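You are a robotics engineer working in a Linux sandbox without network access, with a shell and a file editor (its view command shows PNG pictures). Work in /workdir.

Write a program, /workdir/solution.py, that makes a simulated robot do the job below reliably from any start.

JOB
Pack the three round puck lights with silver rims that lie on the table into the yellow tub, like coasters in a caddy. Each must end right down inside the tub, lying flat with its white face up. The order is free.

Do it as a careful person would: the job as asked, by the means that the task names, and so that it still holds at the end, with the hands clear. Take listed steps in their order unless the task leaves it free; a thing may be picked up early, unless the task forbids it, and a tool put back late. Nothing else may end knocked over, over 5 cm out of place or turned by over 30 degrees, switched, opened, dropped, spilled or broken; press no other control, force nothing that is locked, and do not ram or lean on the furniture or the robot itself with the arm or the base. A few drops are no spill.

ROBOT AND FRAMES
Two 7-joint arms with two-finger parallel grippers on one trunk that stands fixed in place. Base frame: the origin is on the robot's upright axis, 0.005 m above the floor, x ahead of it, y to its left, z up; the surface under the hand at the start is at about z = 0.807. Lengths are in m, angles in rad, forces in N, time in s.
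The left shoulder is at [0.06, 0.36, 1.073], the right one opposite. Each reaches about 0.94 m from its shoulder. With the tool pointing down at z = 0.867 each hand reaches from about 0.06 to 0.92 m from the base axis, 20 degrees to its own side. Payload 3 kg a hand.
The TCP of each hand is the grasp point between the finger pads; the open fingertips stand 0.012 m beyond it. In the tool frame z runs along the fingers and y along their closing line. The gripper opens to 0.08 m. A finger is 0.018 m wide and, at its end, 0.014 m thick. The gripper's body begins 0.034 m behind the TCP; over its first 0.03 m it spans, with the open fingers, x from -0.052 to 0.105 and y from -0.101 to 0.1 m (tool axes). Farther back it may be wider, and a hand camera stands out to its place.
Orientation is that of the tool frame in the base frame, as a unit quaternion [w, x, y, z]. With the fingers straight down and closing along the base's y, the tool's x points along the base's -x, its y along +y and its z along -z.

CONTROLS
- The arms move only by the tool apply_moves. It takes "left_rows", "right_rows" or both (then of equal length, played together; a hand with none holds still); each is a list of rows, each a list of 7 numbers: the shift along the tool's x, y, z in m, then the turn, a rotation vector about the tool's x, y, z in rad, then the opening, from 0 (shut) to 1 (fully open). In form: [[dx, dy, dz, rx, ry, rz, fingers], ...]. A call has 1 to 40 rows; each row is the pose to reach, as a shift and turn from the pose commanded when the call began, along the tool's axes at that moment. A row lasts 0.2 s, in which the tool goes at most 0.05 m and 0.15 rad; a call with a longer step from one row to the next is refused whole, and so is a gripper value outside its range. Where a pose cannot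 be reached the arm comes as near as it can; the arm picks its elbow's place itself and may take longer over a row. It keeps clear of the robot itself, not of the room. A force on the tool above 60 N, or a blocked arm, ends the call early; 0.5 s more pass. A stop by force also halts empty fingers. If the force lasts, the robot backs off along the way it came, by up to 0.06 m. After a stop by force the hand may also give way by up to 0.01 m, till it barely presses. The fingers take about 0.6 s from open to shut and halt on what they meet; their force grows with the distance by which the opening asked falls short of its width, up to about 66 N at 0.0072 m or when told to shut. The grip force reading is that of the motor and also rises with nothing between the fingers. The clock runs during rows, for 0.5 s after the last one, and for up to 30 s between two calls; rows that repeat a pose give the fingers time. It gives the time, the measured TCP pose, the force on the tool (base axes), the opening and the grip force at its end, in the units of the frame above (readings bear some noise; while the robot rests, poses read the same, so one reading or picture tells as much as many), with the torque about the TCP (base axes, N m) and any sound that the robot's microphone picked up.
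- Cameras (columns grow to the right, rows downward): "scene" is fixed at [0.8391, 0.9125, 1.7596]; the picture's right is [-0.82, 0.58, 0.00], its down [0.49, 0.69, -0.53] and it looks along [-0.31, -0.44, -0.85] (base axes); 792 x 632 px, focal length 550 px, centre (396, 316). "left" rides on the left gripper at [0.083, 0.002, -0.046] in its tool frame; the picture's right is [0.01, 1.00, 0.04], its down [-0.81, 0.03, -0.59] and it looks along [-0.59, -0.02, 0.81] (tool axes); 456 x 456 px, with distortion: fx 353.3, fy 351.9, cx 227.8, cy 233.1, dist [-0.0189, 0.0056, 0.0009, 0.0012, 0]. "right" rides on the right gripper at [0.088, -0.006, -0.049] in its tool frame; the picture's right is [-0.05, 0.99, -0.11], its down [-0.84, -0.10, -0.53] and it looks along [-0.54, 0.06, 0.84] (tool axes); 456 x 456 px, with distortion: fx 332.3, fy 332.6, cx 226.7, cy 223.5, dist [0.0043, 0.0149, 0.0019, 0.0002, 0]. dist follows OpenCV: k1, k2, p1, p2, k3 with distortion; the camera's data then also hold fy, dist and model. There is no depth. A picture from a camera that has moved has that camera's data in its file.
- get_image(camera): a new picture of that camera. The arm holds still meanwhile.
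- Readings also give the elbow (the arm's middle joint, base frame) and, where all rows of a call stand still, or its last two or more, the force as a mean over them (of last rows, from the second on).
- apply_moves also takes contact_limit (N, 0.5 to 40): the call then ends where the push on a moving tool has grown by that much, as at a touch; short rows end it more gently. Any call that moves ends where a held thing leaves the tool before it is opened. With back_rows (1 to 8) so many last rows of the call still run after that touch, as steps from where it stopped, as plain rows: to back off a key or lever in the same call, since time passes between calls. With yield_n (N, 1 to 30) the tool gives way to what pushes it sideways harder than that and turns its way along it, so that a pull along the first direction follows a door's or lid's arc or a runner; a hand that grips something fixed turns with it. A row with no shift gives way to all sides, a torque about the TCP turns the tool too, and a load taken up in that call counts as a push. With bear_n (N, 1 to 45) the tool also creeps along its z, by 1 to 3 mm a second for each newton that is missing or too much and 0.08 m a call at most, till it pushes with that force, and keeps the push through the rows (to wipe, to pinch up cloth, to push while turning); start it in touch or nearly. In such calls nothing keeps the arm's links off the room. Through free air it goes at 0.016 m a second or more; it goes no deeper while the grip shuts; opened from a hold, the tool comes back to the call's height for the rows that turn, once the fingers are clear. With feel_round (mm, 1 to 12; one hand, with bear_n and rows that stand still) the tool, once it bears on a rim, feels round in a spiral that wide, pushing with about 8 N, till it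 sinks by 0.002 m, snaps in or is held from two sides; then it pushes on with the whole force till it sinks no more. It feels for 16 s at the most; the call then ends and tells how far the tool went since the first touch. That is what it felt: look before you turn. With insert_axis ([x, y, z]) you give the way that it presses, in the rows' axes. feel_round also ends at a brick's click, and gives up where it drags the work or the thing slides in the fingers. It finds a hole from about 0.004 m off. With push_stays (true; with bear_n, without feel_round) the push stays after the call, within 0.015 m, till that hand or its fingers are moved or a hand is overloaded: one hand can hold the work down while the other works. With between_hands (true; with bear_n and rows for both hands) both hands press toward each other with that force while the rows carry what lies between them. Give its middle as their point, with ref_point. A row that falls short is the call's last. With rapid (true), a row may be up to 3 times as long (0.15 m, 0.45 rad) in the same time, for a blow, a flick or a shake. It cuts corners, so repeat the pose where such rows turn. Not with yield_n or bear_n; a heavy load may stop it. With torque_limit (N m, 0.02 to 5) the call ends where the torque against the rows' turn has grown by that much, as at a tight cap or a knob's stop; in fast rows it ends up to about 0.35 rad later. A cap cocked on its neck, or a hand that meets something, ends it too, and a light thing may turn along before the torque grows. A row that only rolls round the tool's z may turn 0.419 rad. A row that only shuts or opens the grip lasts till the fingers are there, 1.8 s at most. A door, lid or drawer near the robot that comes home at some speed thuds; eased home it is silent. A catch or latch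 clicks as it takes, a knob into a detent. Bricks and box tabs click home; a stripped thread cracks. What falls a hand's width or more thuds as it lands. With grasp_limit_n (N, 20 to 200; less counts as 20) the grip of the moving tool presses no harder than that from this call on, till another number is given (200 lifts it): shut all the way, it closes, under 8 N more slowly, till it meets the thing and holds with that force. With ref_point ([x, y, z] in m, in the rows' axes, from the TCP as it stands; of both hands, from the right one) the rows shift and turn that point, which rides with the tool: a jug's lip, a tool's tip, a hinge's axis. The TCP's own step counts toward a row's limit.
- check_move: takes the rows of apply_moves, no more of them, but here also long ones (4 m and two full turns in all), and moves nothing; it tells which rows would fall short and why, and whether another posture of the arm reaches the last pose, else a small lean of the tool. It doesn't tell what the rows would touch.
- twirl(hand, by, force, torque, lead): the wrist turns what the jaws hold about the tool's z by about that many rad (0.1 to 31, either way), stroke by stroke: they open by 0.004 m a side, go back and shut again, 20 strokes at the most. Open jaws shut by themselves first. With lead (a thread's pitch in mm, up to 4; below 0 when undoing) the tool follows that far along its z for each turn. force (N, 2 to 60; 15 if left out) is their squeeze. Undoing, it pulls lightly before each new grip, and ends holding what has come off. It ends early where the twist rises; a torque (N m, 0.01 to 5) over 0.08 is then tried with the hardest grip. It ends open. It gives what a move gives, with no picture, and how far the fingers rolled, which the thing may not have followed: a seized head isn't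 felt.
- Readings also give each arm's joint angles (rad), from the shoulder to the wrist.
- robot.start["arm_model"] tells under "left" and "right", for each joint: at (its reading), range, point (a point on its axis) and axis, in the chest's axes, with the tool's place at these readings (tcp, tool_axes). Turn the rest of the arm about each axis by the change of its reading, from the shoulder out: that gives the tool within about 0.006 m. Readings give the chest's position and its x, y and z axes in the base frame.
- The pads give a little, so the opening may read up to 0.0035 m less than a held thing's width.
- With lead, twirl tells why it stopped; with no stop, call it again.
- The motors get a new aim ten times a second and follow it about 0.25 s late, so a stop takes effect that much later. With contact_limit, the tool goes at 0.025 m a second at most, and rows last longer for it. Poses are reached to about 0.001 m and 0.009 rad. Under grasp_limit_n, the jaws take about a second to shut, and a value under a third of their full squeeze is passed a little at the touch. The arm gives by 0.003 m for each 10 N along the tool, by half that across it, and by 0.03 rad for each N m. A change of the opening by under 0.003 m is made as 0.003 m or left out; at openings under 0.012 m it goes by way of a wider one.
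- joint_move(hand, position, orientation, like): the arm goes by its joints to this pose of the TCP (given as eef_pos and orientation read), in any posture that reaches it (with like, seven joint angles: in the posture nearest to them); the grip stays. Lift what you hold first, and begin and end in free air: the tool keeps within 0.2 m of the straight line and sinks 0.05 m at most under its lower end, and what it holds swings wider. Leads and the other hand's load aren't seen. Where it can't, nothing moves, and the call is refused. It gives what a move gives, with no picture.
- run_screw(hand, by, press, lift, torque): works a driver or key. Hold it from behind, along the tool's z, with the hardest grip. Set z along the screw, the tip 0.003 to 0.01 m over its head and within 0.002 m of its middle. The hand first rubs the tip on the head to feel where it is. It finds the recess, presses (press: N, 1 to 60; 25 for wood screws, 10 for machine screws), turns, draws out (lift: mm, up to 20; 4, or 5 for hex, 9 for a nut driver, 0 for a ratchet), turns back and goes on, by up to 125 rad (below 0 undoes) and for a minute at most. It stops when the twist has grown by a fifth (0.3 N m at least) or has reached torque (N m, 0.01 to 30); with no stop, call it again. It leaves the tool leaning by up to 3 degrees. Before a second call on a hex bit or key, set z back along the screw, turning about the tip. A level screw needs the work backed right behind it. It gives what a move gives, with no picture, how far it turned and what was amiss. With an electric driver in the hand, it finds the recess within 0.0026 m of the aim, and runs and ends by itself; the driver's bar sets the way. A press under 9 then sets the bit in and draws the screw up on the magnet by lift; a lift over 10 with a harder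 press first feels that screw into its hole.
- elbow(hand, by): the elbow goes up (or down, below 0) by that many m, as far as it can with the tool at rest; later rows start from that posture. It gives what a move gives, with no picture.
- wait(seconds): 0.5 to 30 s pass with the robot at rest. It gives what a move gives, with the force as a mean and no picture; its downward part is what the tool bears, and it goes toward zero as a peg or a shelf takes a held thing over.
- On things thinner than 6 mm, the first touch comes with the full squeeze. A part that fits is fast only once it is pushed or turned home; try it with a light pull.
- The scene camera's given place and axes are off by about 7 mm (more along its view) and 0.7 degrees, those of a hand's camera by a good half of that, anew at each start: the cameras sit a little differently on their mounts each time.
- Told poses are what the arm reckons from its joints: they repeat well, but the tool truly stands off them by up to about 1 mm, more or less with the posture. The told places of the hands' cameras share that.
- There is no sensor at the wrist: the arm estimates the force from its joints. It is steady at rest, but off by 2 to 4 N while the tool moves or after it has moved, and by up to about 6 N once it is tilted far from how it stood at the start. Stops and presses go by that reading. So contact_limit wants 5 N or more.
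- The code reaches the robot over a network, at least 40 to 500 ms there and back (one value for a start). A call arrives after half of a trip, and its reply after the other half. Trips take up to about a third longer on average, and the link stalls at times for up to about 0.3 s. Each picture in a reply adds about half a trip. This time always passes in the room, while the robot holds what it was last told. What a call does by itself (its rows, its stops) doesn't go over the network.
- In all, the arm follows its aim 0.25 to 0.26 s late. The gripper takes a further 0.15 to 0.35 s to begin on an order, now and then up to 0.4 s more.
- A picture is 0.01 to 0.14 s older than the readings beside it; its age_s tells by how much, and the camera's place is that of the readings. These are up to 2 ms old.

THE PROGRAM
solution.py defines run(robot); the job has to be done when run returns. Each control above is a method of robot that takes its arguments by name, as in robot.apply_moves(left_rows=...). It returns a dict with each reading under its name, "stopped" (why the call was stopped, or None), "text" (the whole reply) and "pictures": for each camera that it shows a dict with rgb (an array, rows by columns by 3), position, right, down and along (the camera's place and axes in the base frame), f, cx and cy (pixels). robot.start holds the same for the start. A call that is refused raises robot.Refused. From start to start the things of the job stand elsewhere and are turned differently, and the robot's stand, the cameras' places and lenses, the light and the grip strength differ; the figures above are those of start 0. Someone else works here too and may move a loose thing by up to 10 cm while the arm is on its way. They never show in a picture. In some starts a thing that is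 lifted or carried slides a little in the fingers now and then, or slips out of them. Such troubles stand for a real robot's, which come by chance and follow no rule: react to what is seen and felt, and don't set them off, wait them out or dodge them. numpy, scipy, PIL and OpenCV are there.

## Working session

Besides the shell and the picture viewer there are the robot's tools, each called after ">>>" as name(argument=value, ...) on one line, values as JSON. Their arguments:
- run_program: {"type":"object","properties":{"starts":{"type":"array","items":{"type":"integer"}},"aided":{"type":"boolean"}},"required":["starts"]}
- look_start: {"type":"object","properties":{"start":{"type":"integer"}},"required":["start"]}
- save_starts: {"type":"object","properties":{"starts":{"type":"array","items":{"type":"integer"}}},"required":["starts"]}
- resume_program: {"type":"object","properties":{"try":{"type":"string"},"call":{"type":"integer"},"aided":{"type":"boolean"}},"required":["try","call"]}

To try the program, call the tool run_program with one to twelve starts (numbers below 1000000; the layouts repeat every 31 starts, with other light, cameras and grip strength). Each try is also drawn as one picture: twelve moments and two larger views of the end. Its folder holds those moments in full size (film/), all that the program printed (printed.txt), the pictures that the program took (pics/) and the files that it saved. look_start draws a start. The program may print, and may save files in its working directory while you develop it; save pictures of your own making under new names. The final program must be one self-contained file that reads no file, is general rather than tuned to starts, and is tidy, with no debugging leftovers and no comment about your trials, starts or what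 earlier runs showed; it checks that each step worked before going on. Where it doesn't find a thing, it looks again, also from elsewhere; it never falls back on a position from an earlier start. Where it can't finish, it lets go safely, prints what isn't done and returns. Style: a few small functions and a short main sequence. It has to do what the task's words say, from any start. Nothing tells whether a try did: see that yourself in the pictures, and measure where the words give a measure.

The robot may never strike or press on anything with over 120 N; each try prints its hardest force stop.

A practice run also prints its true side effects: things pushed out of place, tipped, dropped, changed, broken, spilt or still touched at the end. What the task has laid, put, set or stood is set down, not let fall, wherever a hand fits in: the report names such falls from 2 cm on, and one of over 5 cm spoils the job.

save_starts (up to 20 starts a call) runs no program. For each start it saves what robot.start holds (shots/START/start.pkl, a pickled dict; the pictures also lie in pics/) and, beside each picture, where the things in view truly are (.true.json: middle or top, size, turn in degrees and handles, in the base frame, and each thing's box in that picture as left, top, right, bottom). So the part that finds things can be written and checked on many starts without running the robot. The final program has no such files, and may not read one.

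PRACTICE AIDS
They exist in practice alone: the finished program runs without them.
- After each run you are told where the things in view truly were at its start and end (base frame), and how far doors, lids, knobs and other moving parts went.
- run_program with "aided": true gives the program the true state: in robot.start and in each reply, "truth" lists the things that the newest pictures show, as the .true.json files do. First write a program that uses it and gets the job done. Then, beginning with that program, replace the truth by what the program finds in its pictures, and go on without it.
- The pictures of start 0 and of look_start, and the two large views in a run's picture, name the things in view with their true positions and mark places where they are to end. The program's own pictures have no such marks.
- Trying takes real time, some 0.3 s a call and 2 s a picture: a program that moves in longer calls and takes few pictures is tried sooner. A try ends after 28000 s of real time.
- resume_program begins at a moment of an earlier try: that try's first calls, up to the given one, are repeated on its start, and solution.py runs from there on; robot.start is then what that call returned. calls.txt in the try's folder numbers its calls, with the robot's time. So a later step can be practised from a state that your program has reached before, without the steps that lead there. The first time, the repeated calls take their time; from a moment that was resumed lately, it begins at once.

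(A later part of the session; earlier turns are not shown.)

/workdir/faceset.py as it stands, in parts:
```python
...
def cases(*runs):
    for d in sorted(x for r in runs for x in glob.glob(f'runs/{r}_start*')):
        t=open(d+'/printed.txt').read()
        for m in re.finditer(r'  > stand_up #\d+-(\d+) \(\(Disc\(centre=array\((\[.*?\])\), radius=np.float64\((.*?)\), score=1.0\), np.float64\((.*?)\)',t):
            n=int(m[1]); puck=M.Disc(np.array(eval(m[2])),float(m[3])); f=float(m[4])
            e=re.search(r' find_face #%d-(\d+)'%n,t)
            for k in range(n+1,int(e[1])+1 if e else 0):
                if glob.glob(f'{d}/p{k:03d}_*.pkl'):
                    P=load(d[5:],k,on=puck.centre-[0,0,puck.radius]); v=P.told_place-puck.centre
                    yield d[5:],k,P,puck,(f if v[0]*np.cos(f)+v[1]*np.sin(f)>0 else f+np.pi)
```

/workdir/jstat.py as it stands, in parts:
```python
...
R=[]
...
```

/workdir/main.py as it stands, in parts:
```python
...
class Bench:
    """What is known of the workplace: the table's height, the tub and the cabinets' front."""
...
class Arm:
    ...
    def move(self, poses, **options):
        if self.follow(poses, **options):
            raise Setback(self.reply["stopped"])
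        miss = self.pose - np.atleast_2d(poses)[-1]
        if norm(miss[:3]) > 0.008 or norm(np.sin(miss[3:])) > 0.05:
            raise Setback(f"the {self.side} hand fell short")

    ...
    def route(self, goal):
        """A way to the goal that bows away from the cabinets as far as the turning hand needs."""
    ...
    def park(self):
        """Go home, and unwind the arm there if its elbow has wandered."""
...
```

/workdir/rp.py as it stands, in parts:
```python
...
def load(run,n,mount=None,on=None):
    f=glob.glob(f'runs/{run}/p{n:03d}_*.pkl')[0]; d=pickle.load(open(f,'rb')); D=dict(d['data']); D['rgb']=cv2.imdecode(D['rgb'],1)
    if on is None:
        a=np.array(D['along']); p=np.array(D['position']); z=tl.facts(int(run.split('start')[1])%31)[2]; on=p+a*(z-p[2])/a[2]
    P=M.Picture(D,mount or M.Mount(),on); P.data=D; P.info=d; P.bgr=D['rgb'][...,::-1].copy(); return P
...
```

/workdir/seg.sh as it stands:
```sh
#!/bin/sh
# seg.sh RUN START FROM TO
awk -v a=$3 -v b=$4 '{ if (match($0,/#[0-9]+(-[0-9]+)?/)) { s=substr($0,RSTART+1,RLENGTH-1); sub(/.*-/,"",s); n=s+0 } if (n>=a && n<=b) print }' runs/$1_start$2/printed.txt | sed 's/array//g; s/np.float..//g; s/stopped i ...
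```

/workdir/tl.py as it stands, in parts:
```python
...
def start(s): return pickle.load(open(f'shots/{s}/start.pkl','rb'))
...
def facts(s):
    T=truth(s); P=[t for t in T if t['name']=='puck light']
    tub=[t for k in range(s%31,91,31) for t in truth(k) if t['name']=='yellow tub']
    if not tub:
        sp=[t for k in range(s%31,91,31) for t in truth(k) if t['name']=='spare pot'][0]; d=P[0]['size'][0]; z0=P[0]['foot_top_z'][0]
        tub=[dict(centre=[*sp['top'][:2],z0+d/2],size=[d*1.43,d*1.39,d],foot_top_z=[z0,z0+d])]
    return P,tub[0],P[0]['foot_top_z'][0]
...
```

```bash
cd /workdir && for a in "4 255 294" "7 226 258" "0 268 296"; do echo "--- $a"; W=260 ./seg.sh 027 $a 's/ op [0-9.]*//' | sed 's/ | P.*//; s/check: .*\.\.\. .*(row/chk(/; s/(1 is at the shoulder)//; s/another posture.*//; s/force on the tool changed.*/touch/' | awk '/chk/{c++; if(c>2) next} !/chk/{c=0} {print}'; done; grep -n "blocked" runs/027_start4/printed.txt | cut -c1-500
```

```text
--- 4 255 294
 #256 t=346.4 r [0.6508, -0.5821, 0.9375] F [-0.4, -0.4, 0.2] q [-2.836, -0.915, 2.063, 1.501, 0.977, 1.66, -2.822] 
 > spot #257-257 ('puck', ([ 0.6595, -0.5813, 0.8351]), 0.0349, 0.99)
 #258 t=350.3 r [0.6595, -0.5817, 0.8736] F [-1.2, -0.7, 0.0] q [-2.857, -1.044, 2.087, 1.477, 1.084, 1.618, -2.868] 
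 > spot #259-259 ('puck', ([ 0.6597, -0.582 , 0.8351]), 0.0354, 0.99)
 #260 t=352.2 r [0.6593, -0.5819, 0.8574] F [-0.2, -0.3, 0.5] q [-2.868, -1.07, 2.103, 1.47, 1.094, 1.606, -2.861] 
 #261 t=355.6 r [0.6597, -0.5814, 0.8382] F [-0.9, 0.1, 1.4] q [-2.862, -1.11, 2.1, 1.47, 1.131, 1.592, -2.882] row 13 touch
 #262 t=356.6 r [0.6598, -0.5812, 0.8407] F [-0.8, -0.1, 0.4] q [-2.861, -1.107, 2.096, 1.47, 1.127, 1.595, -2.88] 
 #263 t=358.8 r [0.6598, -0.5812, 0.8408] F [-1.0, -0.1, 0.4] q [-2.861, -1.107, 2.096, 1.468, 1.127, 1.595, -2.88] 
 > pick #254-263 (([ 0.6598, -0.5812, 0.8408, 1.9143, 0.4521, 0.0027]), 'table 0.8230')
 #264 t=362.6 r [0.6606, -0.5671, 0.8801] F [-0.6, 0.4, -0.9] q [-2.053, -1.58, 1.904, 2.091, 1.117, 0.283, -2.409] row 14 arm was blocked (forearm on something outside); the commanded pose is now the right forearm leant on something, up to 37 N hardest press 
 #265 t=363.9 r [0.6607, -0.5671, 0.8799] F [-0.5, 0.3, -0.9] q [-2.053, -1.58, 1.904, 2.089, 1.115, 0.284, -2.409] the right forearm leant on something, up to 11 N hardest press of base, trunk or arm so far: 36 N stops so far: 1
 #266 t=367.9 r [0.659, -0.582, 0.852] F [-0.4, -0.2, -0.6] q [-2.857, -1.087, 2.087, 1.475, 1.117, 1.606, -2.88] the right forearm leant on something, up to 9 N hardest press of base, trunk or arm so far: 36 N stops so far: 1
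 #267 t=370.4 r [0.6595, -0.5808, 0.8408] F [-0.8, -0.4, 1.5] q [-2.854, -1.103, 2.094, 1.478, 1.127, 1.588, -2.875] row 9 touch
 ! stand_up #254-267 row 14 arm was blocked (forearm on something outside); the commanded pose is now the measured one
Setback: row 14 arm was blocked (forearm on something outside); the commanded pose is now the measured one
 #268 t=372.0 r [0.6595, -0.581, 0.8407] F [-0.7, 0.1, 1.4] q [-2.862, -1.107, 2.098, 1.468, 1.126, 1.599, -2.871] hardest press of base, trunk or arm so far: 36 N stops so far: 1
 #269 t=374.4 r [0.6502, -0.5804, 0.9383] F [-1.4, -0.3, -0.1] q [-2.808, -0.967, 1.997, 1.491, 1.033, 1.71, -2.836] hardest press of base, trunk or arm so far: 36 N stops so far: 1
 chk( 12: joint 1, 7 at its end ; short by 0.006 m and 2.286 rad; 
 chk( 12: joint 1, 7 at its end ; short by 0.005 m and 2.217 rad; 
 ! count_packed #269-294 the right hand finds no clear pose
Setback: the right hand finds no clear pose
--- 7 226 258
 #228 t=299.0 l [0.3812, -0.2407, 0.9412] F [-1.5, 1.7, -0.4] q [1.342, 0.681, -0.483, 1.492, 0.75, 1.302, -2.213] 
 > spot #229-229 ('puck', ([ 0.3809, -0.2406, 0.8372]), 0.0311, 0.78)
 #230 t=302.8 l [0.3798, -0.2404, 0.875] F [-1.6, 2.2, 0.9] q [1.335, 0.768, -0.459, 1.52, 0.817, 1.204, -2.274] 
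 > spot #231-231 ('puck', ([ 0.3805, -0.2404, 0.8372]), 0.0316, 1.0)
 #232 t=304.6 l [0.3799, -0.2399, 0.8608] F [-1.5, 1.9, 1.4] q [1.326, 0.789, -0.445, 1.52, 0.824, 1.185, -2.285] 
 #233 t=308.1 l [0.381, -0.2405, 0.8406] F [-2.0, 1.1, 1.4] q [1.333, 0.831, -0.457, 1.508, 0.857, 1.173, -2.306] row 13 touch
 #234 t=309.2 l [0.3799, -0.2399, 0.8434] F [-1.6, 0.7, -0.1] q [1.335, 0.826, -0.457, 1.51, 0.85, 1.178, -2.309] 
 #235 t=311.2 l [0.3799, -0.2399, 0.8434] F [-1.7, 0.8, 0.0] q [1.335, 0.826, -0.457, 1.51, 0.85, 1.178, -2.311] 
 > pick #226-235 (([ 0.3799, -0.2399, 0.8434, -2.8333, 0.4536, 0.003 ]), 'table 0.8254')
 #236 t=315.2 l [0.3688, -0.2434, 0.8685] F [0.8, 1.5, -0.2] q [2.084, 1.124, -0.969, 1.658, -0.346, 0.887, -1.169] 
 #237 t=318.0 l [0.3677, -0.2447, 0.8564] F [0.7, 2.1, 0.7] q [2.068, 1.133, -0.948, 1.648, -0.34, 0.88, -1.161] row 9 touch
 #238 t=319.6 l [0.3677, -0.2447, 0.8564] F [0.6, 2.1, 0.3] q [2.068, 1.133, -0.948, 1.648, -0.34, 0.88, -1.161] 
 #239 t=322.7 l [0.3677, -0.2441, 0.8737] F [1.3, 2.2, -2.2] q [2.08, 1.1, -0.962, 1.663, -0.353, 0.888, -1.175] 
 #240 t=325.9 l [0.3678, -0.2447, 0.8825] F [0.7, 1.5, -1.7] q [2.224, 1.325, -1.182, 1.676, 0.052, 0.857, -1.424] 
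 ! stand_up #226-240 the left hand fell short
Setback: the left hand fell short
 #241 t=326.9 l [0.3678, -0.2447, 0.8824] F [0.9, 1.9, -1.6] q [2.224, 1.325, -1.182, 1.676, 0.052, 0.857, -1.424] 
 chk( 1: the arm would meet the other arm; short by 0.012 m and 0.0 rad; 
 chk( 1: the arm would meet the other arm; short by 0.013 m and 0.0 rad; 
 #252 t=331.0 l [0.3678, -0.2447, 0.8824] F [1.0, 1.7, -1.6] q [2.224, 1.325, -1.182, 1.676, 0.052, 0.857, -1.424] 
 ! count_packed #241-252 the left hand fell short
Setback: the left hand fell short
 #253 t=332.0 l [0.3678, -0.2447, 0.8824] F [0.9, 1.7, -1.6] q [2.224, 1.325, -1.182, 1.676, 0.052, 0.857, -1.424] 
 #254 t=332.9 l [0.3678, -0.2447, 0.8824] F [0.8, 1.5, -1.8] q [2.224, 1.325, -1.182, 1.676, 0.052, 0.857, -1.424] 
 #256 t=335.1 l [0.3678, -0.2447, 0.8824] F [0.8, 1.8, -1.7] q [2.224, 1.325, -1.182, 1.676, 0.052, 0.857, -1.424] 
 #258 t=338.9 r [0.3948, -0.0656, 1.1629] F [-1.3, -2.9, 0.0] q [-0.241, -0.541, 0.789, 2.192, 0.382, 1.37, 0.29] 
--- 0 268 296
 #268 t=396.2 r [0.3919, 0.3232, 0.8809] F [-1.8, 1.1, 0.7] q [1.175, 0.794, 0.01, 1.442, -0.627, 0.787, -0.037] 
 #269 t=398.6 r [0.3742, 0.3223, 0.9169] F [-0.6, 1.3, -1.8] q [1.189, 0.714, 0.026, 1.484, -0.616, 0.834, -0.038] 
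 > lay_in #257-269 (None, 'table 0.8066')
 #270 t=400.6 r [0.374, 0.3224, 0.9169] F [-0.7, 1.1, -1.7] q [1.189, 0.714, 0.026, 1.484, -0.616, 0.834, -0.038] 
 chk( 4: the arm would meet the other arm; short by 0.002 m and 0.087 rad; 
 chk( 4: the arm would meet the other arm; short by 0.003 m and 0.175 rad; 
 check: right hand would fall short: row 4, 5, 6, 7, 8, 9, 10, 11, 1 ... .003 m and 0.105 rad; no clear posture reaches the last pose from here; it does with the tool turned by [0.192, 0.157, 0.035] rad about the base axes)
 chk( 4: the arm would meet the other arm; short by 0.003 m and 0.14 rad; 
 chk( 4: the arm would meet the other arm; short by 0.002 m and 0.07 rad; 
 check: right hand would fall short: row 5, 6, 7, 8, 9, 10, 11, 12, ... 0.003 m and 0.209 rad; no clear posture reaches the last pose from here; it does with the tool turned by [0.192, 0.175, 0.07] rad about the base axes)
 chk( 4: the arm would meet the other arm; short by 0.002 m and 0.122 rad; 
 chk( 4: the arm would meet the other arm; short by 0.004 m and 0.175 rad; 
 check: right hand would fall short: row 4, 5, 6, 7, 8, 9, 10, 11, 1 ... .004 m and 0.105 rad; no clear posture reaches the last pose from here; it does with the tool turned by [0.192, 0.157, 0.035] rad about the base axes)
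 chk( 4: the arm would meet the other arm; short by 0.002 m and 0.07 rad; 
 check: right hand would fall short: row 4, 5, 6, 7, 8, 9, 10, 11, 1 ... .003 m and 0.122 rad; no clear posture reaches the last pose from here; it does with the tool turned by [0.227, 0.122, 0.035] rad about the base axes)
 check: right hand would fall short: row 5, 6, 7, 8, 9, 10, 11, 12, ... 0.006 m and 0.209 rad; no clear posture reaches the last pose from here; it does with the tool turned by [0.192, 0.175, 0.07] rad about the base axes)
 chk( 4: the arm would meet the other arm; short by 0.006 m and 0.209 rad; 
 check: right hand would fall short: row 5, 6, 7, 8, 9, 10, 11, 13, ... 0.001 m and 0.07 rad; no clear posture reaches the last pose from here; it does with the tool turned by [0.175, 0.175, 0.087] rad about the base axes)
 chk( 5: the arm would meet the other arm; short by 0.004 m and 0.175 rad; 
 chk( 4: the arm would meet the other arm; short by 0.003 m and 0.175 rad; 
 check: right hand would fall short: row 4, 5, 6, 7, 8, 9, 10, 11, 1 ... 0.001 m and 0.07 rad; no clear posture reaches the last pose from here; it does with the tool turned by [0.209, 0.122, 0.07] rad about the base axes)
 chk( 5: the arm would meet the other arm; short by 0.003 m and 0.14 rad; 
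 chk( 4: the arm would meet the other arm; short by 0.002 m and 0.14 rad; 
 ! count_packed #270-295 the right hand finds no clear pose
Setback: the right hand finds no clear pose
 #296 t=408.3 r [0.3376, -0.0747, 1.0161] F [-0.3, 1.2, 0.2] q [1.005, -0.377, -0.124, 2.616, -0.339, 0.942, 0.276] 
222:      #264 t=362.6 r [0.6606, -0.5671, 0.8801] F [-0.6, 0.4, -0.9] op 0.0694 q [-2.053, -1.58, 1.904, 2.091, 1.117, 0.283, -2.409] stopped in row 14 (right hand): the arm was blocked (forearm on something outside); the commanded pose is now  the right forearm leant on something, up to 37 N hardest press of base, trunk or arm so far: 36 N stops so far: 1
226:  ! stand_up #254-267 stopped in row 14 (right hand): the arm was blocked (forearm on something outside); the commanded pose is now the measured one | P[0.582,-0.87,0.858]/90 P[0.66,-0.581,0.829] P[0.456,-0.621,0.833] T[0.457,-0.617,0.858]
227:Setback: stopped in row 14 (right hand): the arm was blocked (forearm on something outside); the commanded pose is now the measured one
```

View /workdir/runs/027_start4/film.png

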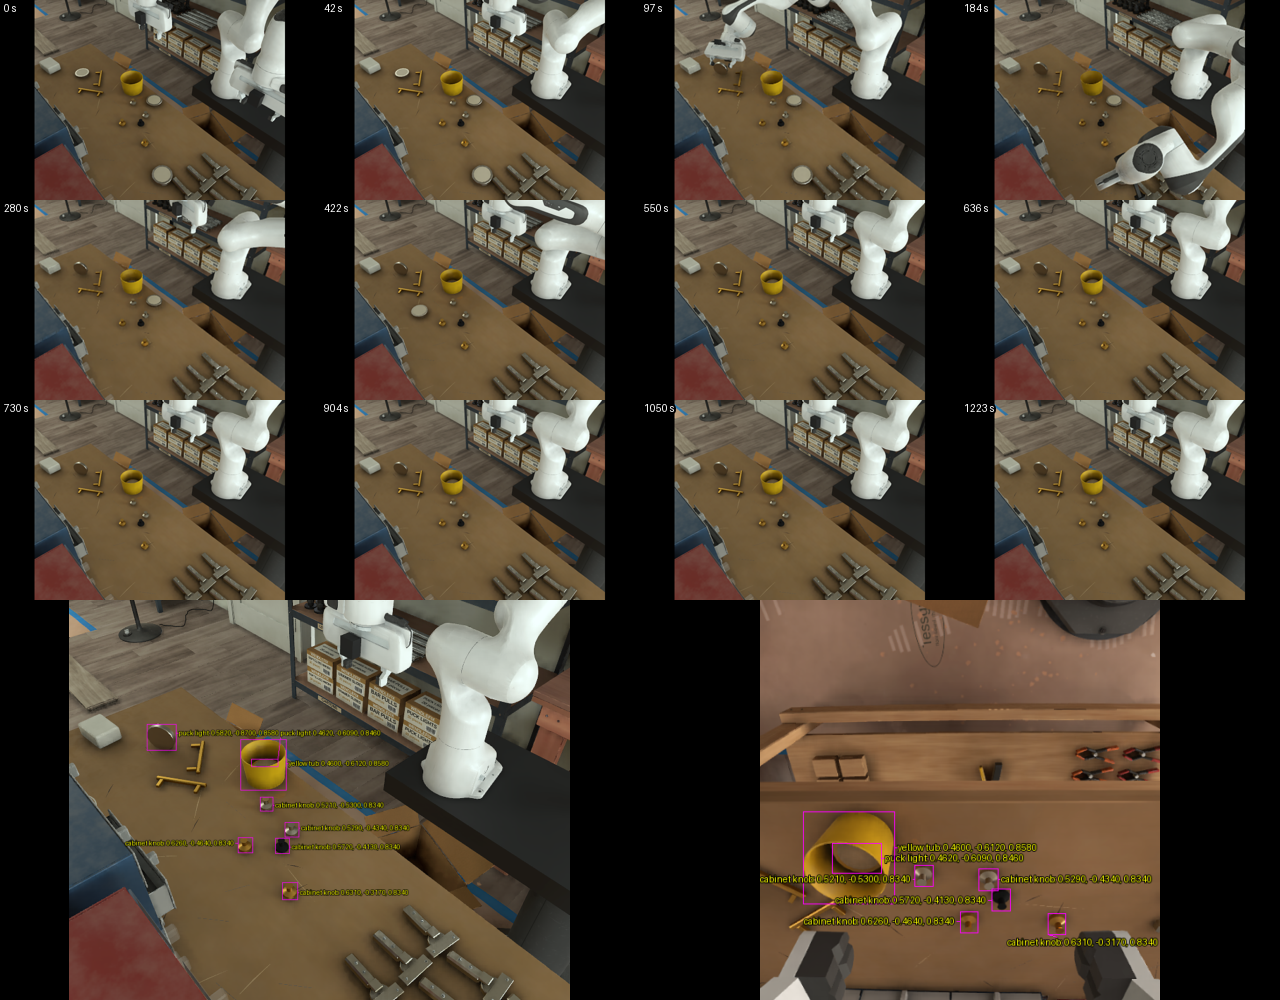

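```bash
cd /workdir && cat tl.py | head -40; cat jstat.py | head -30; cat > fk.py <<'E'
import numpy as np, tl
from scipy.spatial.transform import Rotation as R
S=tl.start(4)
def fk(side,q):
    m=S['arm_model'][side]; P=np.array(m['point']+[m['tcp']],float); A=np.array(m['axis'],float)
    for i in range(7):
        r=R.from_rotvec(A[i]*(q[i]-m['at'][i])); P[i+1:]=P[i]+r.apply(P[i+1:]-P[i])
        if i<6: A[i+1:]=r.apply(A[i+1:])
    return P+S['chest position'],A
if __name__=='__main__':
    np.set_printoptions(precision=3,suppress=True)
    print(S['arm_model']['right'])
    print(fk('right',[-2.053, -1.58, 1.904, 2.091, 1.117, 0.283, -2.409])[0])
E
python3 fk.py; W=200 ./seg.sh 027 4 355 366 's/ F \[[^]]*\]//' | cut -c1-150; grep choose_hold runs/027_start4/printed.txt | cut -c1-200; python3 - <<'E'
import json,glob
for f in glob.glob('/workdir/shots/4/pics/*.true.json'):
    for t in (lambda j: j if isinstance(j,list) else j.get('things',j))(json.load(open(f))):
        if 'drawer' in t['name'] or 'cabinet' in t['name'] and 'knob' not in t['name'] or 'printer' in t['name']: print(f[-20:],t)
E
```

```text
import json,pickle,glob,numpy as np
def truth(s):
    out=[]
    for c in ('scene','left','right'):
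        for t in json.load(open(f'shots/{s}/pics/000_{c}.true.json'))['things']:
            key=(t['name'],tuple(t.get('centre',t.get('top'))))
            if key not in [ (o['name'],tuple(o.get('centre',o.get('top')))) for o in out]: out.append(t)
    return out
def start(s): return pickle.load(open(f'shots/{s}/start.pkl','rb'))
def proj(p,X):
    d=np.asarray(X,float)-p['position']; z=d@np.array(p['along'])
    return np.stack([p['cx']+p['f']*(d@np.array(p['right']))/z, p['cy']+p.get('fy',p['f'])*(d@np.array(p['down']))/z],-1)
def facts(s):
    T=truth(s); P=[t for t in T if t['name']=='puck light']
    tub=[t for k in range(s%31,91,31) for t in truth(k) if t['name']=='yellow tub']
    if not tub:
        sp=[t for k in range(s%31,91,31) for t in truth(k) if t['name']=='spare pot'][0]; d=P[0]['size'][0]; z0=P[0]['foot_top_z'][0]
        tub=[dict(centre=[*sp['top'][:2],z0+d/2],size=[d*1.43,d*1.39,d],foot_top_z=[z0,z0+d])]
    return P,tub[0],P[0]['foot_top_z'][0]
def front(s):
    D=[t for k in range(s%31,91,31) for t in truth(k) if 'drawer' in t['name'] and t.get('handles')]
    if not D: return None,None,None
    n=-np.mean([t['axis'] for t in D],0); n/=np.linalg.norm(n)
    H=np.array([np.array(t['handles'][0])+n*t['now'] for t in D])
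    return n,float(np.mean(H@n)),H
import json,glob,sys,numpy as np,collections
R=[]
for f in sum((glob.glob(f'runs/{a}_start*/printed.txt') for a in sys.argv[1].split(',')),[]):
    L=open(f).read().split('\n'); r=[dict(json.loads(l[2:]),run=f[9:-12]) for l in L if l.startswith('J ')]
    r=[b for a,b in zip([dict(k=0)]+r,r) if a['k']!=9]
    R+=r; print(f,len(r),collections.Counter(l[:70] for l in L if l.startswith('setback')).most_common(3))
for r in R:
    r['rel']=int((r['pyaw']-r['yaw'])%22.5/22.5*6); r['o']=round(r['off']*500)*2; r['sq']=round((r['d']-r['op'])*1000); r['rel2']=int((r['pyaw']-r['yaw'])%180/11.25)
    r['follow']=abs(r['ac'])>0.0025; r['stuck']=r['k']>0
for key in sys.argv[2:]:
    ks=key.split('+'); G=collections.defaultdict(list)
    for r in R: G[tuple(r[k] for k in ks)].append(r)
    print(key,' | '.join('%s: n%d f%d s%d'%(','.join(map(str,k)),len(g),sum(x['follow'] for x in g),sum(x['stuck'] for x in g)) for k,g in sorted(G.items())))
{'at': [-0.40422, -0.51871, -0.02426, 2.41571, -0.01344, 1.24582, -0.41975], 'range': [[-2.86234, 2.86234], [-1.72788, 1.72788], [-2.86234, 2.86234], [0.10472, 3.03687], [-2.86234, 2.86234], [-0.57596, 3.12414], [-3.64774, 2.07694]], 'point': [[0.06, -0.36, 0.0], [0.06, -0.36, 0.0], [-0.084, -0.2984, 0.2744], [-0.019, -0.3284, 0.3153], [0.3367, -0.4889, 0.2704], [0.3367, -0.4889, 0.2704], [0.4168, -0.5248, 0.1632]], 'axis': [[0.0, 0.0, 1.0], [0.3932, 0.9194, 0.0], [-0.4558, 0.1949, 0.8685], [0.4125, 0.9109, 0.012], [0.8645, -0.3872, -0.3206], [0.4086, 0.9127, -0.0007], [-0.0016, -0.0001, -1.0]], 'slides': [False, False, False, False, False, False, False], 'tcp': [0.4167, -0.5248, 0.0632], 'tool_axes': [[-1.0, 0.0011, 0.0016], [0.0011, 1.0, -0.0001], [-0.0016, -0.0001, -1.0]]}
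[[ 0.06  -0.36   1.073]
 [ 0.06  -0.36   1.073]
 [ 0.206 -0.08   1.07 ]
 [ 0.275 -0.116  1.043]
 [ 0.533 -0.387  0.922]
 [ 0.533 -0.387  0.922]
 [ 0.63  -0.486  0.928]
 [ 0.66  -0.568  0.88 ]]
 #355 t=463.3 r [0.6591, -0.5823, 0.8597] op 0.08 q [-1.239, 1.143, 1.114, 1.517, -0.632, 1.335, -1.979] hardest press of base, trunk or arm so far: 3
 #356 t=467.0 r [0.6586, -0.5817, 0.8365] op 0.08 q [-1.225, 1.168, 1.084, 1.517, -0.644, 1.302, -1.984] row 15 force on the tool changed by as much a
 #357 t=468.1 r [0.6595, -0.5824, 0.8388] op 0.08 q [-1.227, 1.166, 1.086, 1.517, -0.641, 1.3, -1.979] hardest press of base, trunk or arm so far: 36 
 #358 t=470.2 r [0.6594, -0.5823, 0.8387] op 0.0694 q [-1.227, 1.166, 1.084, 1.517, -0.641, 1.3, -1.979] hardest press of base, trunk or arm so far: 3
 > pick #349-358 (([ 0.6594, -0.5823, 0.8387, 1.9076, 0.4527, -0.0003]), 'table 0.8213') | P[0.582,-0.87,0.858]/90 P[0.66,-0.581,0.829] P[0.456,-0.621
 #359 t=474.0 r [0.6556, -0.5706, 0.8682] op 0.0694 q [-0.775, 0.641, 0.672, 2.079, -1.939, 1.222, -0.696] hardest press of base, trunk or arm so far:
 #360 t=476.5 r [0.6559, -0.5716, 0.8569] op 0.0694 q [-0.759, 0.667, 0.653, 2.068, -1.958, 1.229, -0.679] row 8 force on the tool changed by as much 
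 #361 t=478.1 r [0.6559, -0.5716, 0.8569] op 0.08 q [-0.759, 0.667, 0.653, 2.068, -1.958, 1.229, -0.679] hardest press of base, trunk or arm so far: 3
 #362 t=482.4 r [0.6551, -0.5715, 0.8759] op 0.08 q [-0.771, 0.618, 0.665, 2.086, -1.927, 1.21, -0.7] hardest press of base, trunk or arm so far: 36 N
 #363 t=485.8 r [0.6564, -0.5709, 0.895] op 0.08 q [-0.78, 0.572, 0.677, 2.094, -1.895, 1.19, -0.728] hardest press of base, trunk or arm so far: 36 N
 #364 t=487.0 r [0.6565, -0.5716, 0.945] op 0.08 q [-0.834, 0.463, 0.731, 2.115, -1.815, 1.15, -0.806] hardest press of base, trunk or arm so far: 36 
 > stand_up #349-364 ((([ 0.6594, -0.5823, 0.8561]), radius=(0.03477287970608092), score=1.0), (1.9076043747496565)), 'table 0.8213') | P[0.582,-0.87,
 #366 t=490.9 r [0.6009, -0.5306, 0.9593] op 0.08 q [-0.969, 0.513, 0.841, 1.812, -0.557, 1.393, -0.26] hardest press of base, trunk or arm so far: 36
  > choose_hold #214-214 ('right', array([-27.,  10.,   0.]), 'cost 1.57', 'grip', 'front -1.0 0.856 gap 0.403') | P[0.582,-0.87,0.858]/90 P[0.446,-0.475,0.829] P[0.456,-0.621,0.833] T[0.457,-0.617,0.
```

```bash
cd /workdir && cat > t_flip.py <<'E'
import re,glob,sys,numpy as np
from fk import fk
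import tl
np.set_printoptions(precision=2,suppress=True,linewidth=200)
tot=fl=0; low=[]
for d in sorted(x for r in sys.argv[1].split(',') for x in glob.glob(f'runs/{r}_start*')):
    last={}; z0=tl.facts(int(d.split('start')[1])%31)[2]
    for l in open(d+'/printed.txt'):
        m=re.match(r'\s+#(\d+) t=\S+ (\w) (\[.*?\]) F .* q (\[.*?\])',l)
        if not m: continue
        q=np.array(eval(m[4])); p=np.array(eval(m[3])); s=m[2]; tot+=1; fl+=abs(q[2])>1.57
        if s in last and abs(last[s][0][2])<1.57<abs(q[2]) and len(sys.argv)>2: print(d[9:],m[1],s,last[s][0],'->',q)
        last[s]=(q,p)
        P,A=fk('left' if s=='l' else 'right',q)
        w=P[4]-P[0]; n=np.cross(w,[0,0,1]); n/=np.linalg.norm(n)
        low.append((P[4][2]-z0-0.06*abs(A[5][2]),P[3][2]-z0,(P[3]-P[0])@n,abs(q[2])>1.57,d[9:],m[1]))
print(tot,fl)
for f in (False,True):
    L=[x for x in low if x[3]==f]
    if L: print('flipped' if f else 'normal',len(L),'wrist low',sorted((round(x[0],3),x[4],x[5]) for x in L)[:8:2],'elbow z',np.percentile([x[1] for x in L],[0,1,50]),'aside',np.percentile([abs(x[2]) for x in L],[50,90,99,100]))
E
python3 t_flip.py 027 v | sed 's/np.float64//g' | awk 'NR<=45 || /normal|flipped|^[0-9]/'
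```

```text
start0 100 r [-0.31 -0.81  1.04  2.55  0.7   1.12  0.29] -> [-1.4  -1.12  2.04  1.12  0.81  1.28  0.93]
start0 140 l [ 0.7   0.26 -1.45  2.    0.29  1.13  0.4 ] -> [ 1.72  0.81 -2.46  2.41  0.48  1.43 -0.45]
start0 160 r [ 0.6   1.07  1.02  1.1  -0.87  1.37 -0.86] -> [-1.33  0.78  2.2   2.57 -0.67  1.18  0.23]
start0 366 l [ 0.17 -0.73 -0.56  2.43 -0.37  1.37  0.35] -> [ 1.57 -1.   -2.19  1.45 -0.48  0.86 -0.94]
start0 403 l [ 0.25 -0.64 -0.5   2.6  -0.32  1.15  0.93] -> [ 1.01 -0.93 -1.61  2.47 -0.64  0.92 -1.41]
start0 442 r [-0.1  -0.64  0.87  2.58  0.5   1.    0.45] -> [-1.47 -0.99  2.26  1.16  0.58  1.21  1.  ]
start1 205 l [ 1.23  0.56 -1.11  1.91  0.71  1.18  0.67] -> [ 2.06  1.11 -2.69  2.69  0.41  1.52 -0.89]
start1 259 l [ 0.2  -1.1  -0.44  2.69 -0.39  1.51  0.01] -> [ 1.38 -0.66 -2.21  1.65 -0.72  0.81  0.4 ]
start1 386 l [ 1.21  0.53 -1.07  1.91  0.68  1.16  0.69] -> [ 2.03  1.12 -2.67  2.68  0.43  1.54 -0.91]
start1 528 l [ 1.25  0.56 -1.13  1.92  0.72  1.18  0.67] -> [ 2.05  1.11 -2.67  2.68  0.41  1.53 -0.9 ]
start1 582 l [ 0.16 -1.09 -0.42  2.7  -0.37  1.5  -0.01] -> [ 1.41 -0.64 -2.25  1.66 -0.68  0.79  0.39]
start1 595 l [ 0.23 -1.11 -0.45  2.69 -0.41  1.52  0.03] -> [ 0.56 -0.29 -1.58  2.29 -0.54  0.55  0.38]
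start1 607 l [ 2.03 -0.16 -1.54  1.82 -0.16  1.32  0.12] -> [ 2.57 -0.67 -2.12  1.15 -0.56  1.6   0.26]
start1 683 l [ 0.31 -1.16 -0.52  2.69 -0.46  1.55  0.1 ] -> [ 1.31 -0.73 -2.09  1.64 -0.85  0.86  0.46]
start1 735 l [ 0.44 -1.22 -0.57  2.67 -0.53  1.62  0.19] -> [ 1.22 -0.89 -1.91  1.62 -1.05  0.98  0.54]
start1 748 l [ 0.47 -1.24 -0.59  2.66 -0.55  1.64  0.21] -> [ 0.9  -0.87 -1.68  1.95 -1.16  0.97  0.67]
start1 754 l [ 0.61 -0.83 -1.5   2.23 -1.17  0.91  0.74] -> [ 1.82 -0.71 -1.62  2.13 -1.04  0.84  0.67]
start1 760 l [ 2.16 -0.62 -1.4   1.79 -0.62  1.48  0.43] -> [ 2.5  -0.79 -1.89  1.13 -0.74  1.67  0.33]
start1 785 l [ 0.62 -1.32 -0.65  2.65 -0.64  1.72  0.31] -> [ 1.16 -1.15 -1.67  1.6  -1.34  1.19  0.61]
start1 810 l [ 2.27 -0.91 -1.31  1.75 -0.87  1.67  0.58] -> [ 2.45 -0.95 -1.65  1.12 -0.96  1.76  0.41]
start1 832 l [ 1.29  0.63 -1.19  1.9   0.78  1.22  0.64] -> [ 2.06  1.11 -2.69  2.69  0.41  1.53 -0.89]
start1 886 l [ 0.24 -1.13 -0.47  2.69 -0.42  1.53  0.05] -> [ 1.37 -0.67 -2.19  1.65 -0.74  0.81  0.41]
start1 901 l [ 0.28 -1.14 -0.48  2.69 -0.44  1.55  0.06] -> [ 1.02 -0.52 -1.95  1.99 -0.76  0.71  0.49]
start1 910 l [ 2.06 -0.29 -1.5   1.81 -0.3   1.35  0.21] -> [ 2.56 -0.7  -2.08  1.14 -0.59  1.61  0.27]
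start1 936 l [ 0.48 -1.25 -0.6   2.67 -0.56  1.64  0.22] -> [ 1.19 -0.96 -1.83  1.61 -1.14  1.04  0.57]
start1 944 r [ 0.06 -0.94  0.8   2.69  0.7   1.11 -0.29] -> [-0.96 -0.65  2.07  1.77  0.8   0.8  -0.46]
start1 957 l [ 0.51 -1.26 -0.6   2.67 -0.58  1.66  0.25] -> [ 1.93 -0.3  -1.83  2.2  -0.51  0.57  0.35]
start1 963 l [ 2.06 -0.21 -1.54  1.81 -0.22  1.34  0.15] -> [ 2.56 -0.68 -2.1   1.15 -0.57  1.6   0.27]
start1 989 l [ 0.46 -1.23 -0.58  2.68 -0.55  1.62  0.2 ] -> [ 1.21 -0.92 -1.88  1.61 -1.09  1.01  0.56]
start1 997 r [ 0.08 -0.91  0.79  2.68  0.67  1.1  -0.26] -> [-0.99 -0.61  2.11  1.77  0.74  0.77 -0.43]
start1 1005 l [ 0.63 -0.9  -1.48  2.21 -1.22  0.99  0.76] -> [ 0.89 -0.93 -1.64  1.95 -1.22  1.01  0.7 ]
start1 1014 l [ 2.19 -0.72 -1.37  1.78 -0.7   1.53  0.48] -> [ 2.48 -0.84 -1.81  1.12 -0.82  1.7   0.36]
start1 1039 l [ 0.65 -1.36 -0.67  2.65 -0.65  1.75  0.35] -> [ 1.16 -1.19 -1.63  1.59 -1.4   1.23  0.62]
start1 1047 r [ 0.13 -0.89  0.74  2.69  0.63  1.07 -0.23] -> [-1.   -0.6   2.13  1.78  0.73  0.75 -0.42]
start1 1063 l [ 2.27 -0.94 -1.29  1.75 -0.89  1.68  0.59] -> [ 2.46 -0.98 -1.61  1.1  -1.02  1.8   0.41]
start1 1090 l [ 0.57 -1.29 -0.63  2.65 -0.61  1.69  0.29] -> [ 1.17 -1.08 -1.72  1.6  -1.29  1.13  0.61]
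start1 1098 r [-0.04 -1.02  0.86  2.67  0.79  1.2  -0.36] -> [-0.88 -0.76  1.93  1.75  0.96  0.89 -0.54]
start1 1115 l [ 2.25 -0.86 -1.33  1.75 -0.83  1.63  0.56] -> [ 2.45 -0.92 -1.69  1.13 -0.93  1.75  0.39]
start1 1138 l [ 1.27  0.59 -1.15  1.91  0.74  1.19  0.66] -> [ 2.03  1.11 -2.67  2.68  0.43  1.53 -0.91]
start1 1150 r [-0.02 -1.    0.85  2.67  0.77  1.17 -0.34] -> [-0.9  -0.72  1.98  1.76  0.91  0.85 -0.52]
start1 1203 r [ 0.01 -0.97  0.83  2.68  0.74  1.15 -0.32] -> [-0.92 -0.69  2.01  1.76  0.86  0.83 -0.49]
start1 1208 l [ 0.17 -1.09 -0.42  2.7  -0.38  1.5   0.  ] -> [ 1.15 -0.4  -2.12  2.01 -0.56  0.64  0.37]
start1 1217 l [ 1.37  0.31 -1.32  2.19  0.56  0.58 -0.39] -> [ 1.87  0.3  -1.61  1.8   0.31  1.37 -0.22]
start1 1225 l [ 0.48  0.85 -1.08  1.23  0.86  1.12 -0.37] -> [ 1.96  1.16 -2.63  2.68  0.47  1.56 -0.96]
start1 1255 r [ 0.04 -0.96  0.82  2.68  0.72  1.14 -0.3 ] -> [-0.95 -0.67  2.04  1.76  0.83  0.81 -0.48]
2731 430
normal 2301 wrist low [((0.105), 'start7', '237'), ((0.107), 'start1', '490'), ((0.107), 'start7', '241'), ((0.107), 'start7', '253')] elbow z [0.26 0.3  0.49] aside [0.06 0.21 0.31 0.32]
flipped 430 wrist low [((0.066), 'start4', '264'), ((0.14), 'start7', '106'), ((0.144), 'start7', '108'), ((0.146), 'start7', '114')] elbow z [0.22 0.23 0.42] aside [0.12 0.23 0.3  0.31]
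```

```bash
cd /workdir && cat > t_flip2.py <<'E'
import re,glob,sys,numpy as np
np.set_printoptions(precision=2,suppress=True,linewidth=200)
R=[]
for d in sorted(x for r in sys.argv[1].split(',') for x in glob.glob(f'runs/{r}_start*')):
    last={}
    for l in open(d+'/printed.txt'):
        m=re.match(r'\s+#(\d+) t=\S+ (\w) (\[.*?\]) F .* q (\[.*?\])',l)
        if not m: continue
        q=np.array(eval(m[4])); s=m[2]
        if s in last:
            a=last[s]; na=a[1]*np.sign(np.cos(a[2])); nb=q[1]*np.sign(np.cos(q[2]))
            if na*nb<0 and abs(a[2])<1.57: R.append((abs(np.sin(a[1])*np.sin(a[2])),abs(q[2])>1.57,na<0,d[9:],m[1],a,q))
        last[s]=q
for out in (True,False):
  for lo,hi in ((0,.03),(.03,.08),(.08,.15),(.15,.3),(.3,.5),(.5,1)):
    g=[r for r in R if lo<=r[0]<hi and r[2]==out]; print('outward' if out else 'inward',lo,hi,len(g),sum(r[1] for r in g))
for r in [r for r in R if r[0]<.03 and r[2]][:14]: print(*r[3:])
E
python3 t_flip2.py 024,026,027
```

```text
outward 0 0.03 60 0
outward 0.03 0.08 29 0
outward 0.08 0.15 30 0
outward 0.15 0.3 73 6
outward 0.3 0.5 66 21
outward 0.5 1 109 91
inward 0 0.03 55 0
inward 0.03 0.08 32 0
inward 0.08 0.15 39 0
inward 0.15 0.3 59 5
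inward 0.3 0.5 64 19
inward 0.5 1 39 33
start12 20 [-0.41 -0.14  0.2   2.31  0.03  0.96 -0.71] [-0.44  0.01  0.21  2.13 -0.    1.18  0.  ]
start12 26 [-0.48 -0.01  0.14  2.33  0.2   0.91  0.98] [-0.42  0.15  0.2   2.1  -0.03  1.07  0.01]
start12 88 [-0.95 -0.01  0.61  2.34  0.21  0.9   0.98] [-0.94  0.19  0.73  2.1  -0.15  1.08  0.1 ]
start16 55 [ 0.15 -0.02 -0.65  1.78 -0.02  1.38  0.62] [-0.19  0.45 -0.61  1.61  0.64  1.46 -2.31]
start16 106 [ 1.03 -0.04 -0.33  2.13 -0.01  1.05 -0.74] [ 1.01  0.11 -0.29  1.93  0.03  1.11  0.66]
start20 63 [ 0.38 -0.02 -1.16  2.46 -0.03  0.69 -0.15] [ 0.4   0.08 -1.17  2.48  0.12  0.64 -0.26]
start5 17 [ 0.08 -0.12  0.24  2.04  0.03  1.22 -0.78] [0.07 0.   0.29 1.89 0.   1.25 0.68]
start5 163 [ 1.01 -0.18  0.07  2.23  0.01  0.74  0.01] [ 1.02  0.36  0.11  1.58 -0.03  1.21  0.77]
start5 175 [ 0.9  -0.02  0.17  1.58  0.    1.59  0.  ] [ 0.23  0.35  1.11  1.48 -0.32  1.5   0.8 ]
start16 43 [ 0.18 -0.07 -0.21  2.14 -0.36  0.85  1.03] [ 0.11  0.13 -0.27  1.82  0.04  1.19 -0.02]
start16 249 [-0.   -0.04  0.69  2.12  0.04  1.04 -0.78] [ 0.1   0.14  0.66  1.92 -0.1   1.12  0.75]
start16 309 [ 0.57 -0.01 -0.01  2.37  0.52  0.99 -2.2 ] [ 0.57  0.04 -0.01  2.38  0.54  0.94 -2.24]
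start16 374 [ 0.27 -0.02 -0.76  1.77 -0.01  1.38  0.61] [ 0.28  0.47 -0.87  1.72 -0.1   1.2   1.81]
start16 513 [-0.65 -0.34  0.05  2.41  0.02  0.73 -0.01] [-0.61  0.13 -0.05  1.92  0.01  1.09 -0.74]
```

```bash
cd /workdir && cat > exp_elbow.py <<'E'

def _exp(robot):
    bench = Bench(0.83)
    arms = [Arm(robot, side, bench) for side in ("left", "right")]
    for a in arms: a.park()
    a=arms[0]
    for p in ([0.75,0.2,1.05,-1.6,0.4,0],[0.36,-0.15,1.05,-2.6,0.4,0],a.home,[0.45,0.85,1.05,-0.9,0.4,0],[0.45,0.85,1.05,-0.9,-1.1,0],[0.45,0.85,1.05,2.2,0.3,0],a.home,[0.36,-0.18,1.05,-1,0,0],a.home):
        try: a.move(a.route(np.array(p,float)))
        except Setback as e: print(e)
        print('elbow',a.reply['left_elbow'])
        try: a.reply=robot.elbow(hand='left',by=0.3); print('elbow',a.reply['left_elbow'],a.reply['stopped'])
        except robot.Refused as e: print('refused',e)
_run=_exp
E
cat main.py debug_tail.py exp_elbow.py > solution.py
```

```text
(no output)
```

>>> run_program(starts=[7], aided=true)

```text
start 7: the program ran to its end; ended at 63 s after 22 calls; force stops 0; side effects: none; picture: runs/028_start7/film.png
truly, at the start (base frame, m): puck light middle [0.352, -0.178, 0.831], turned 89.0 degrees; spare pot top [0.465, -0.069, 0.829], turned 72.0 degrees; puck light middle [0.762, 0.242, 0.831], turned -7.0 degrees; puck light middle [0.85, 0.057, 0.831], turned -102.0 degrees; puck lights drawer middle [0.764, -0.43, 1.076], slid to 0.0 (shut 0.0, open 0.135); spare light switch middle [0.741, -0.404, 0.995], turned -136.0 degrees; switches drawer middle [0.764, -0.43, 1.001], slid to -0.0 (shut 0.0, open 0.135); spare light switch middle [0.768, -0.432, 0.995], turned -136.0 degrees; long pulls drawer middle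 [0.899, -0.3, 1.076], slid to 0.0 (shut 0.0, open 0.135); bar pull middle [0.902, -0.302, 1.062], turned -135.0 degrees; blue parts cabinet ninth drawer middle [0.764, -0.43, 0.927], slid to 0.0 (shut 0.0, open 0.135); corner block middle [0.873, -0.33, 0.993], turned -134.0 degrees; corner blocks drawer middle [0.899, -0.3, 1.001], slid to 0.0 (shut 0.0, open 0.135); bar pull middle [0.62, -0.253, 0.83], turned -179.0 degrees; bar pull middle [0.611, -0.191, 0.83], turned -180.0 degrees; corner block middle [0.93, -0.276, 0.993], turned -138.0 degrees
truly, at the end (base frame, m): puck light middle [0.352, -0.178, 0.831], turned 89.0 degrees; spare pot top [0.465, -0.069, 0.829], turned 72.0 degrees; puck light middle [0.762, 0.242, 0.831], turned -7.0 degrees; puck light middle [0.85, 0.057, 0.831], turned -102.0 degrees; foam packing block middle [0.418, -0.426, 0.844]; label printer power button middle [0.535, -0.553, 0.904], slid to -0.0 (shut 0.0, open 0.002); label printer middle [0.615, -0.589, 0.887], turned -136.0 degrees
truly, parts that move: puck lights drawer slides from 0 (shut) to 135 (open) mm: 0 at the start, 0 to 0 on the way, 0 at the end; switches drawer slides from 0 (shut) to 135 (open) mm: -0 at the start, -0 to -0 on the way, -0 at the end; long pulls drawer slides from 0 (shut) to 135 (open) mm: 0 at the start, 0 to 0 on the way, 0 at the end; blue parts cabinet ninth drawer slides from 0 (shut) to 135 (open) mm: 0 at the start, 0 to 0 on the way, 0 at the end; corner blocks drawer slides from 0 (shut) to 135 (open) mm: 0 at the start, 0 to 0 on the way, 0 at the end; sixteenth concealed hinge arm turns from 0 (shut) to 95 (open) degrees: -0 at the start, -0 to -0 on the way, -0 at the end; twelfth concealed hinge arm turns from 0 (shut)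 to 95 (open) degrees: -0 at the start, -0 to -0 on the way, -0 at the end; eighth concealed hinge arm turns from 0 (shut) to 95 (open) degrees: -0 at the start, -0 to -0 on the way, -0 at the end
```

```bash
cd /workdir && sed 's/ F \[[^]]*\] op [0-9.]*//' runs/028_start7/printed.txt | tr -s ' ' | cut -c1-220
```

```text
 #1 t=2.5 l [0.2994, 0.4683, 1.1298] q [-0.093, -1.019, -0.246, 2.71, -0.208, 1.438, -0.197] 
 #2 t=5.5 r [0.2998, -0.4673, 1.1295] q [-0.159, -1.007, -0.194, 2.714, -0.164, 1.428, -0.241] 
 #3 t=10.0 l [0.751, 0.2012, 1.0475] q [0.407, 0.531, -0.356, 1.442, 0.609, 1.237, -1.719] 
elbow [0.28, 0.2969, 1.306]
 #4 t=11.1 l [0.7508, 0.2011, 1.0473] q [0.407, 0.531, -0.356, 1.443, 0.609, 1.236, -1.719] 
elbow [0.2789, 0.2971, 1.3062] None
 #5 t=15.1 l [0.3613, -0.1509, 1.0502] q [0.859, 0.178, 0.077, 1.913, 0.426, 1.129, -1.864] 
elbow [0.1451, 0.2519, 1.3699]
 #6 t=16.3 l [0.361, -0.1509, 1.0502] q [0.859, 0.176, 0.077, 1.913, 0.428, 1.129, -1.866] 
elbow [0.1449, 0.2531, 1.3701] None
 #7 t=19.6 l [0.3287, 0.1705, 1.0914] q [0.466, -0.829, 0.084, 2.773, 0.213, 1.058, -0.791] 
 #8 t=22.8 l [0.3005, 0.4684, 1.1305] q [-0.243, -0.993, -0.136, 2.712, -0.112, 1.415, -0.305] 
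elbow [-0.156, 0.318, 1.3139]
 #9 t=23.9 l [0.3007, 0.4679, 1.1303] q [-0.243, -0.993, -0.133, 2.712, -0.113, 1.415, -0.305] 
elbow [-0.156, 0.318, 1.3139] None
 #10 t=27.2 l [0.4478, 0.8508, 1.0495] q [-0.201, 0.538, -1.007, 1.641, 0.792, 1.485, -2.272] 
elbow [0.2419, 0.4681, 1.3219]
 #11 t=28.8 l [0.4471, 0.851, 1.0496] q [-0.445, 0.407, -0.668, 1.66, 0.62, 1.386, -2.178] 
elbow [0.204, 0.4862, 1.3381] None
 #12 t=32.7 l [0.4504, 0.8496, 1.0497] q [0.284, 0.562, -1.077, 1.925, -0.742, 1.011, -1.171] 
elbow [0.274, 0.373, 1.32]
 #13 t=34.7 l [0.4502, 0.8501, 1.0496] q [-0.335, 0.333, -0.337, 1.89, -1.079, 1.246, -1.009] 
elbow [0.218, 0.4438, 1.3457] None
 #14 t=38.4 l [0.45, 0.8502, 1.0496] q [-0.599, 0.543, -0.375, 1.351, 0.094, 1.646, -0.251] 
 #15 t=42.0 l [0.4499, 0.8497, 1.0501] q [-0.248, 0.265, -0.628, 1.871, -0.168, 0.986, 1.428] 
elbow [0.1911, 0.4429, 1.36]
 #16 t=43.0 l [0.4497, 0.8499, 1.0501] q [-0.248, 0.265, -0.628, 1.871, -0.166, 0.986, 1.424] 
elbow [0.1911, 0.4429, 1.36] None
 #17 t=48.8 l [0.3021, 0.4669, 1.1313] q [0.154, -1.072, -0.405, 2.688, -0.353, 1.496, -0.016] 
elbow [-0.1728, 0.4289, 1.291]
 #18 t=50.4 l [0.3022, 0.4669, 1.1313] q [-0.239, -0.983, -0.131, 2.704, -0.108, 1.419, -0.291] 
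elbow [-0.154, 0.319, 1.3171] None
 #19 t=54.9 l [0.3583, -0.179, 1.0491] q [0.398, 0.295, 0.735, 1.826, -0.225, 1.108, 0.209] 
elbow [0.177, 0.2511, 1.3568]
 #20 t=56.7 l [0.3582, -0.1798, 1.0496] q [0.808, 0.232, 0.281, 1.831, -0.075, 1.087, 0.112] 
elbow [0.147, 0.236, 1.3619] None
 #21 t=61.3 l [0.2981, 0.4679, 1.1292] q [0.106, -1.079, -0.384, 2.704, -0.332, 1.487, -0.047] 
elbow [-0.178, 0.4169, 1.2901]
 #22 t=63.0 l [0.2982, 0.4676, 1.1293] q [-0.337, -0.993, -0.066, 2.719, -0.056, 1.414, -0.36] 
elbow [-0.1489, 0.293, 1.3151] None
cpu 0
 
```

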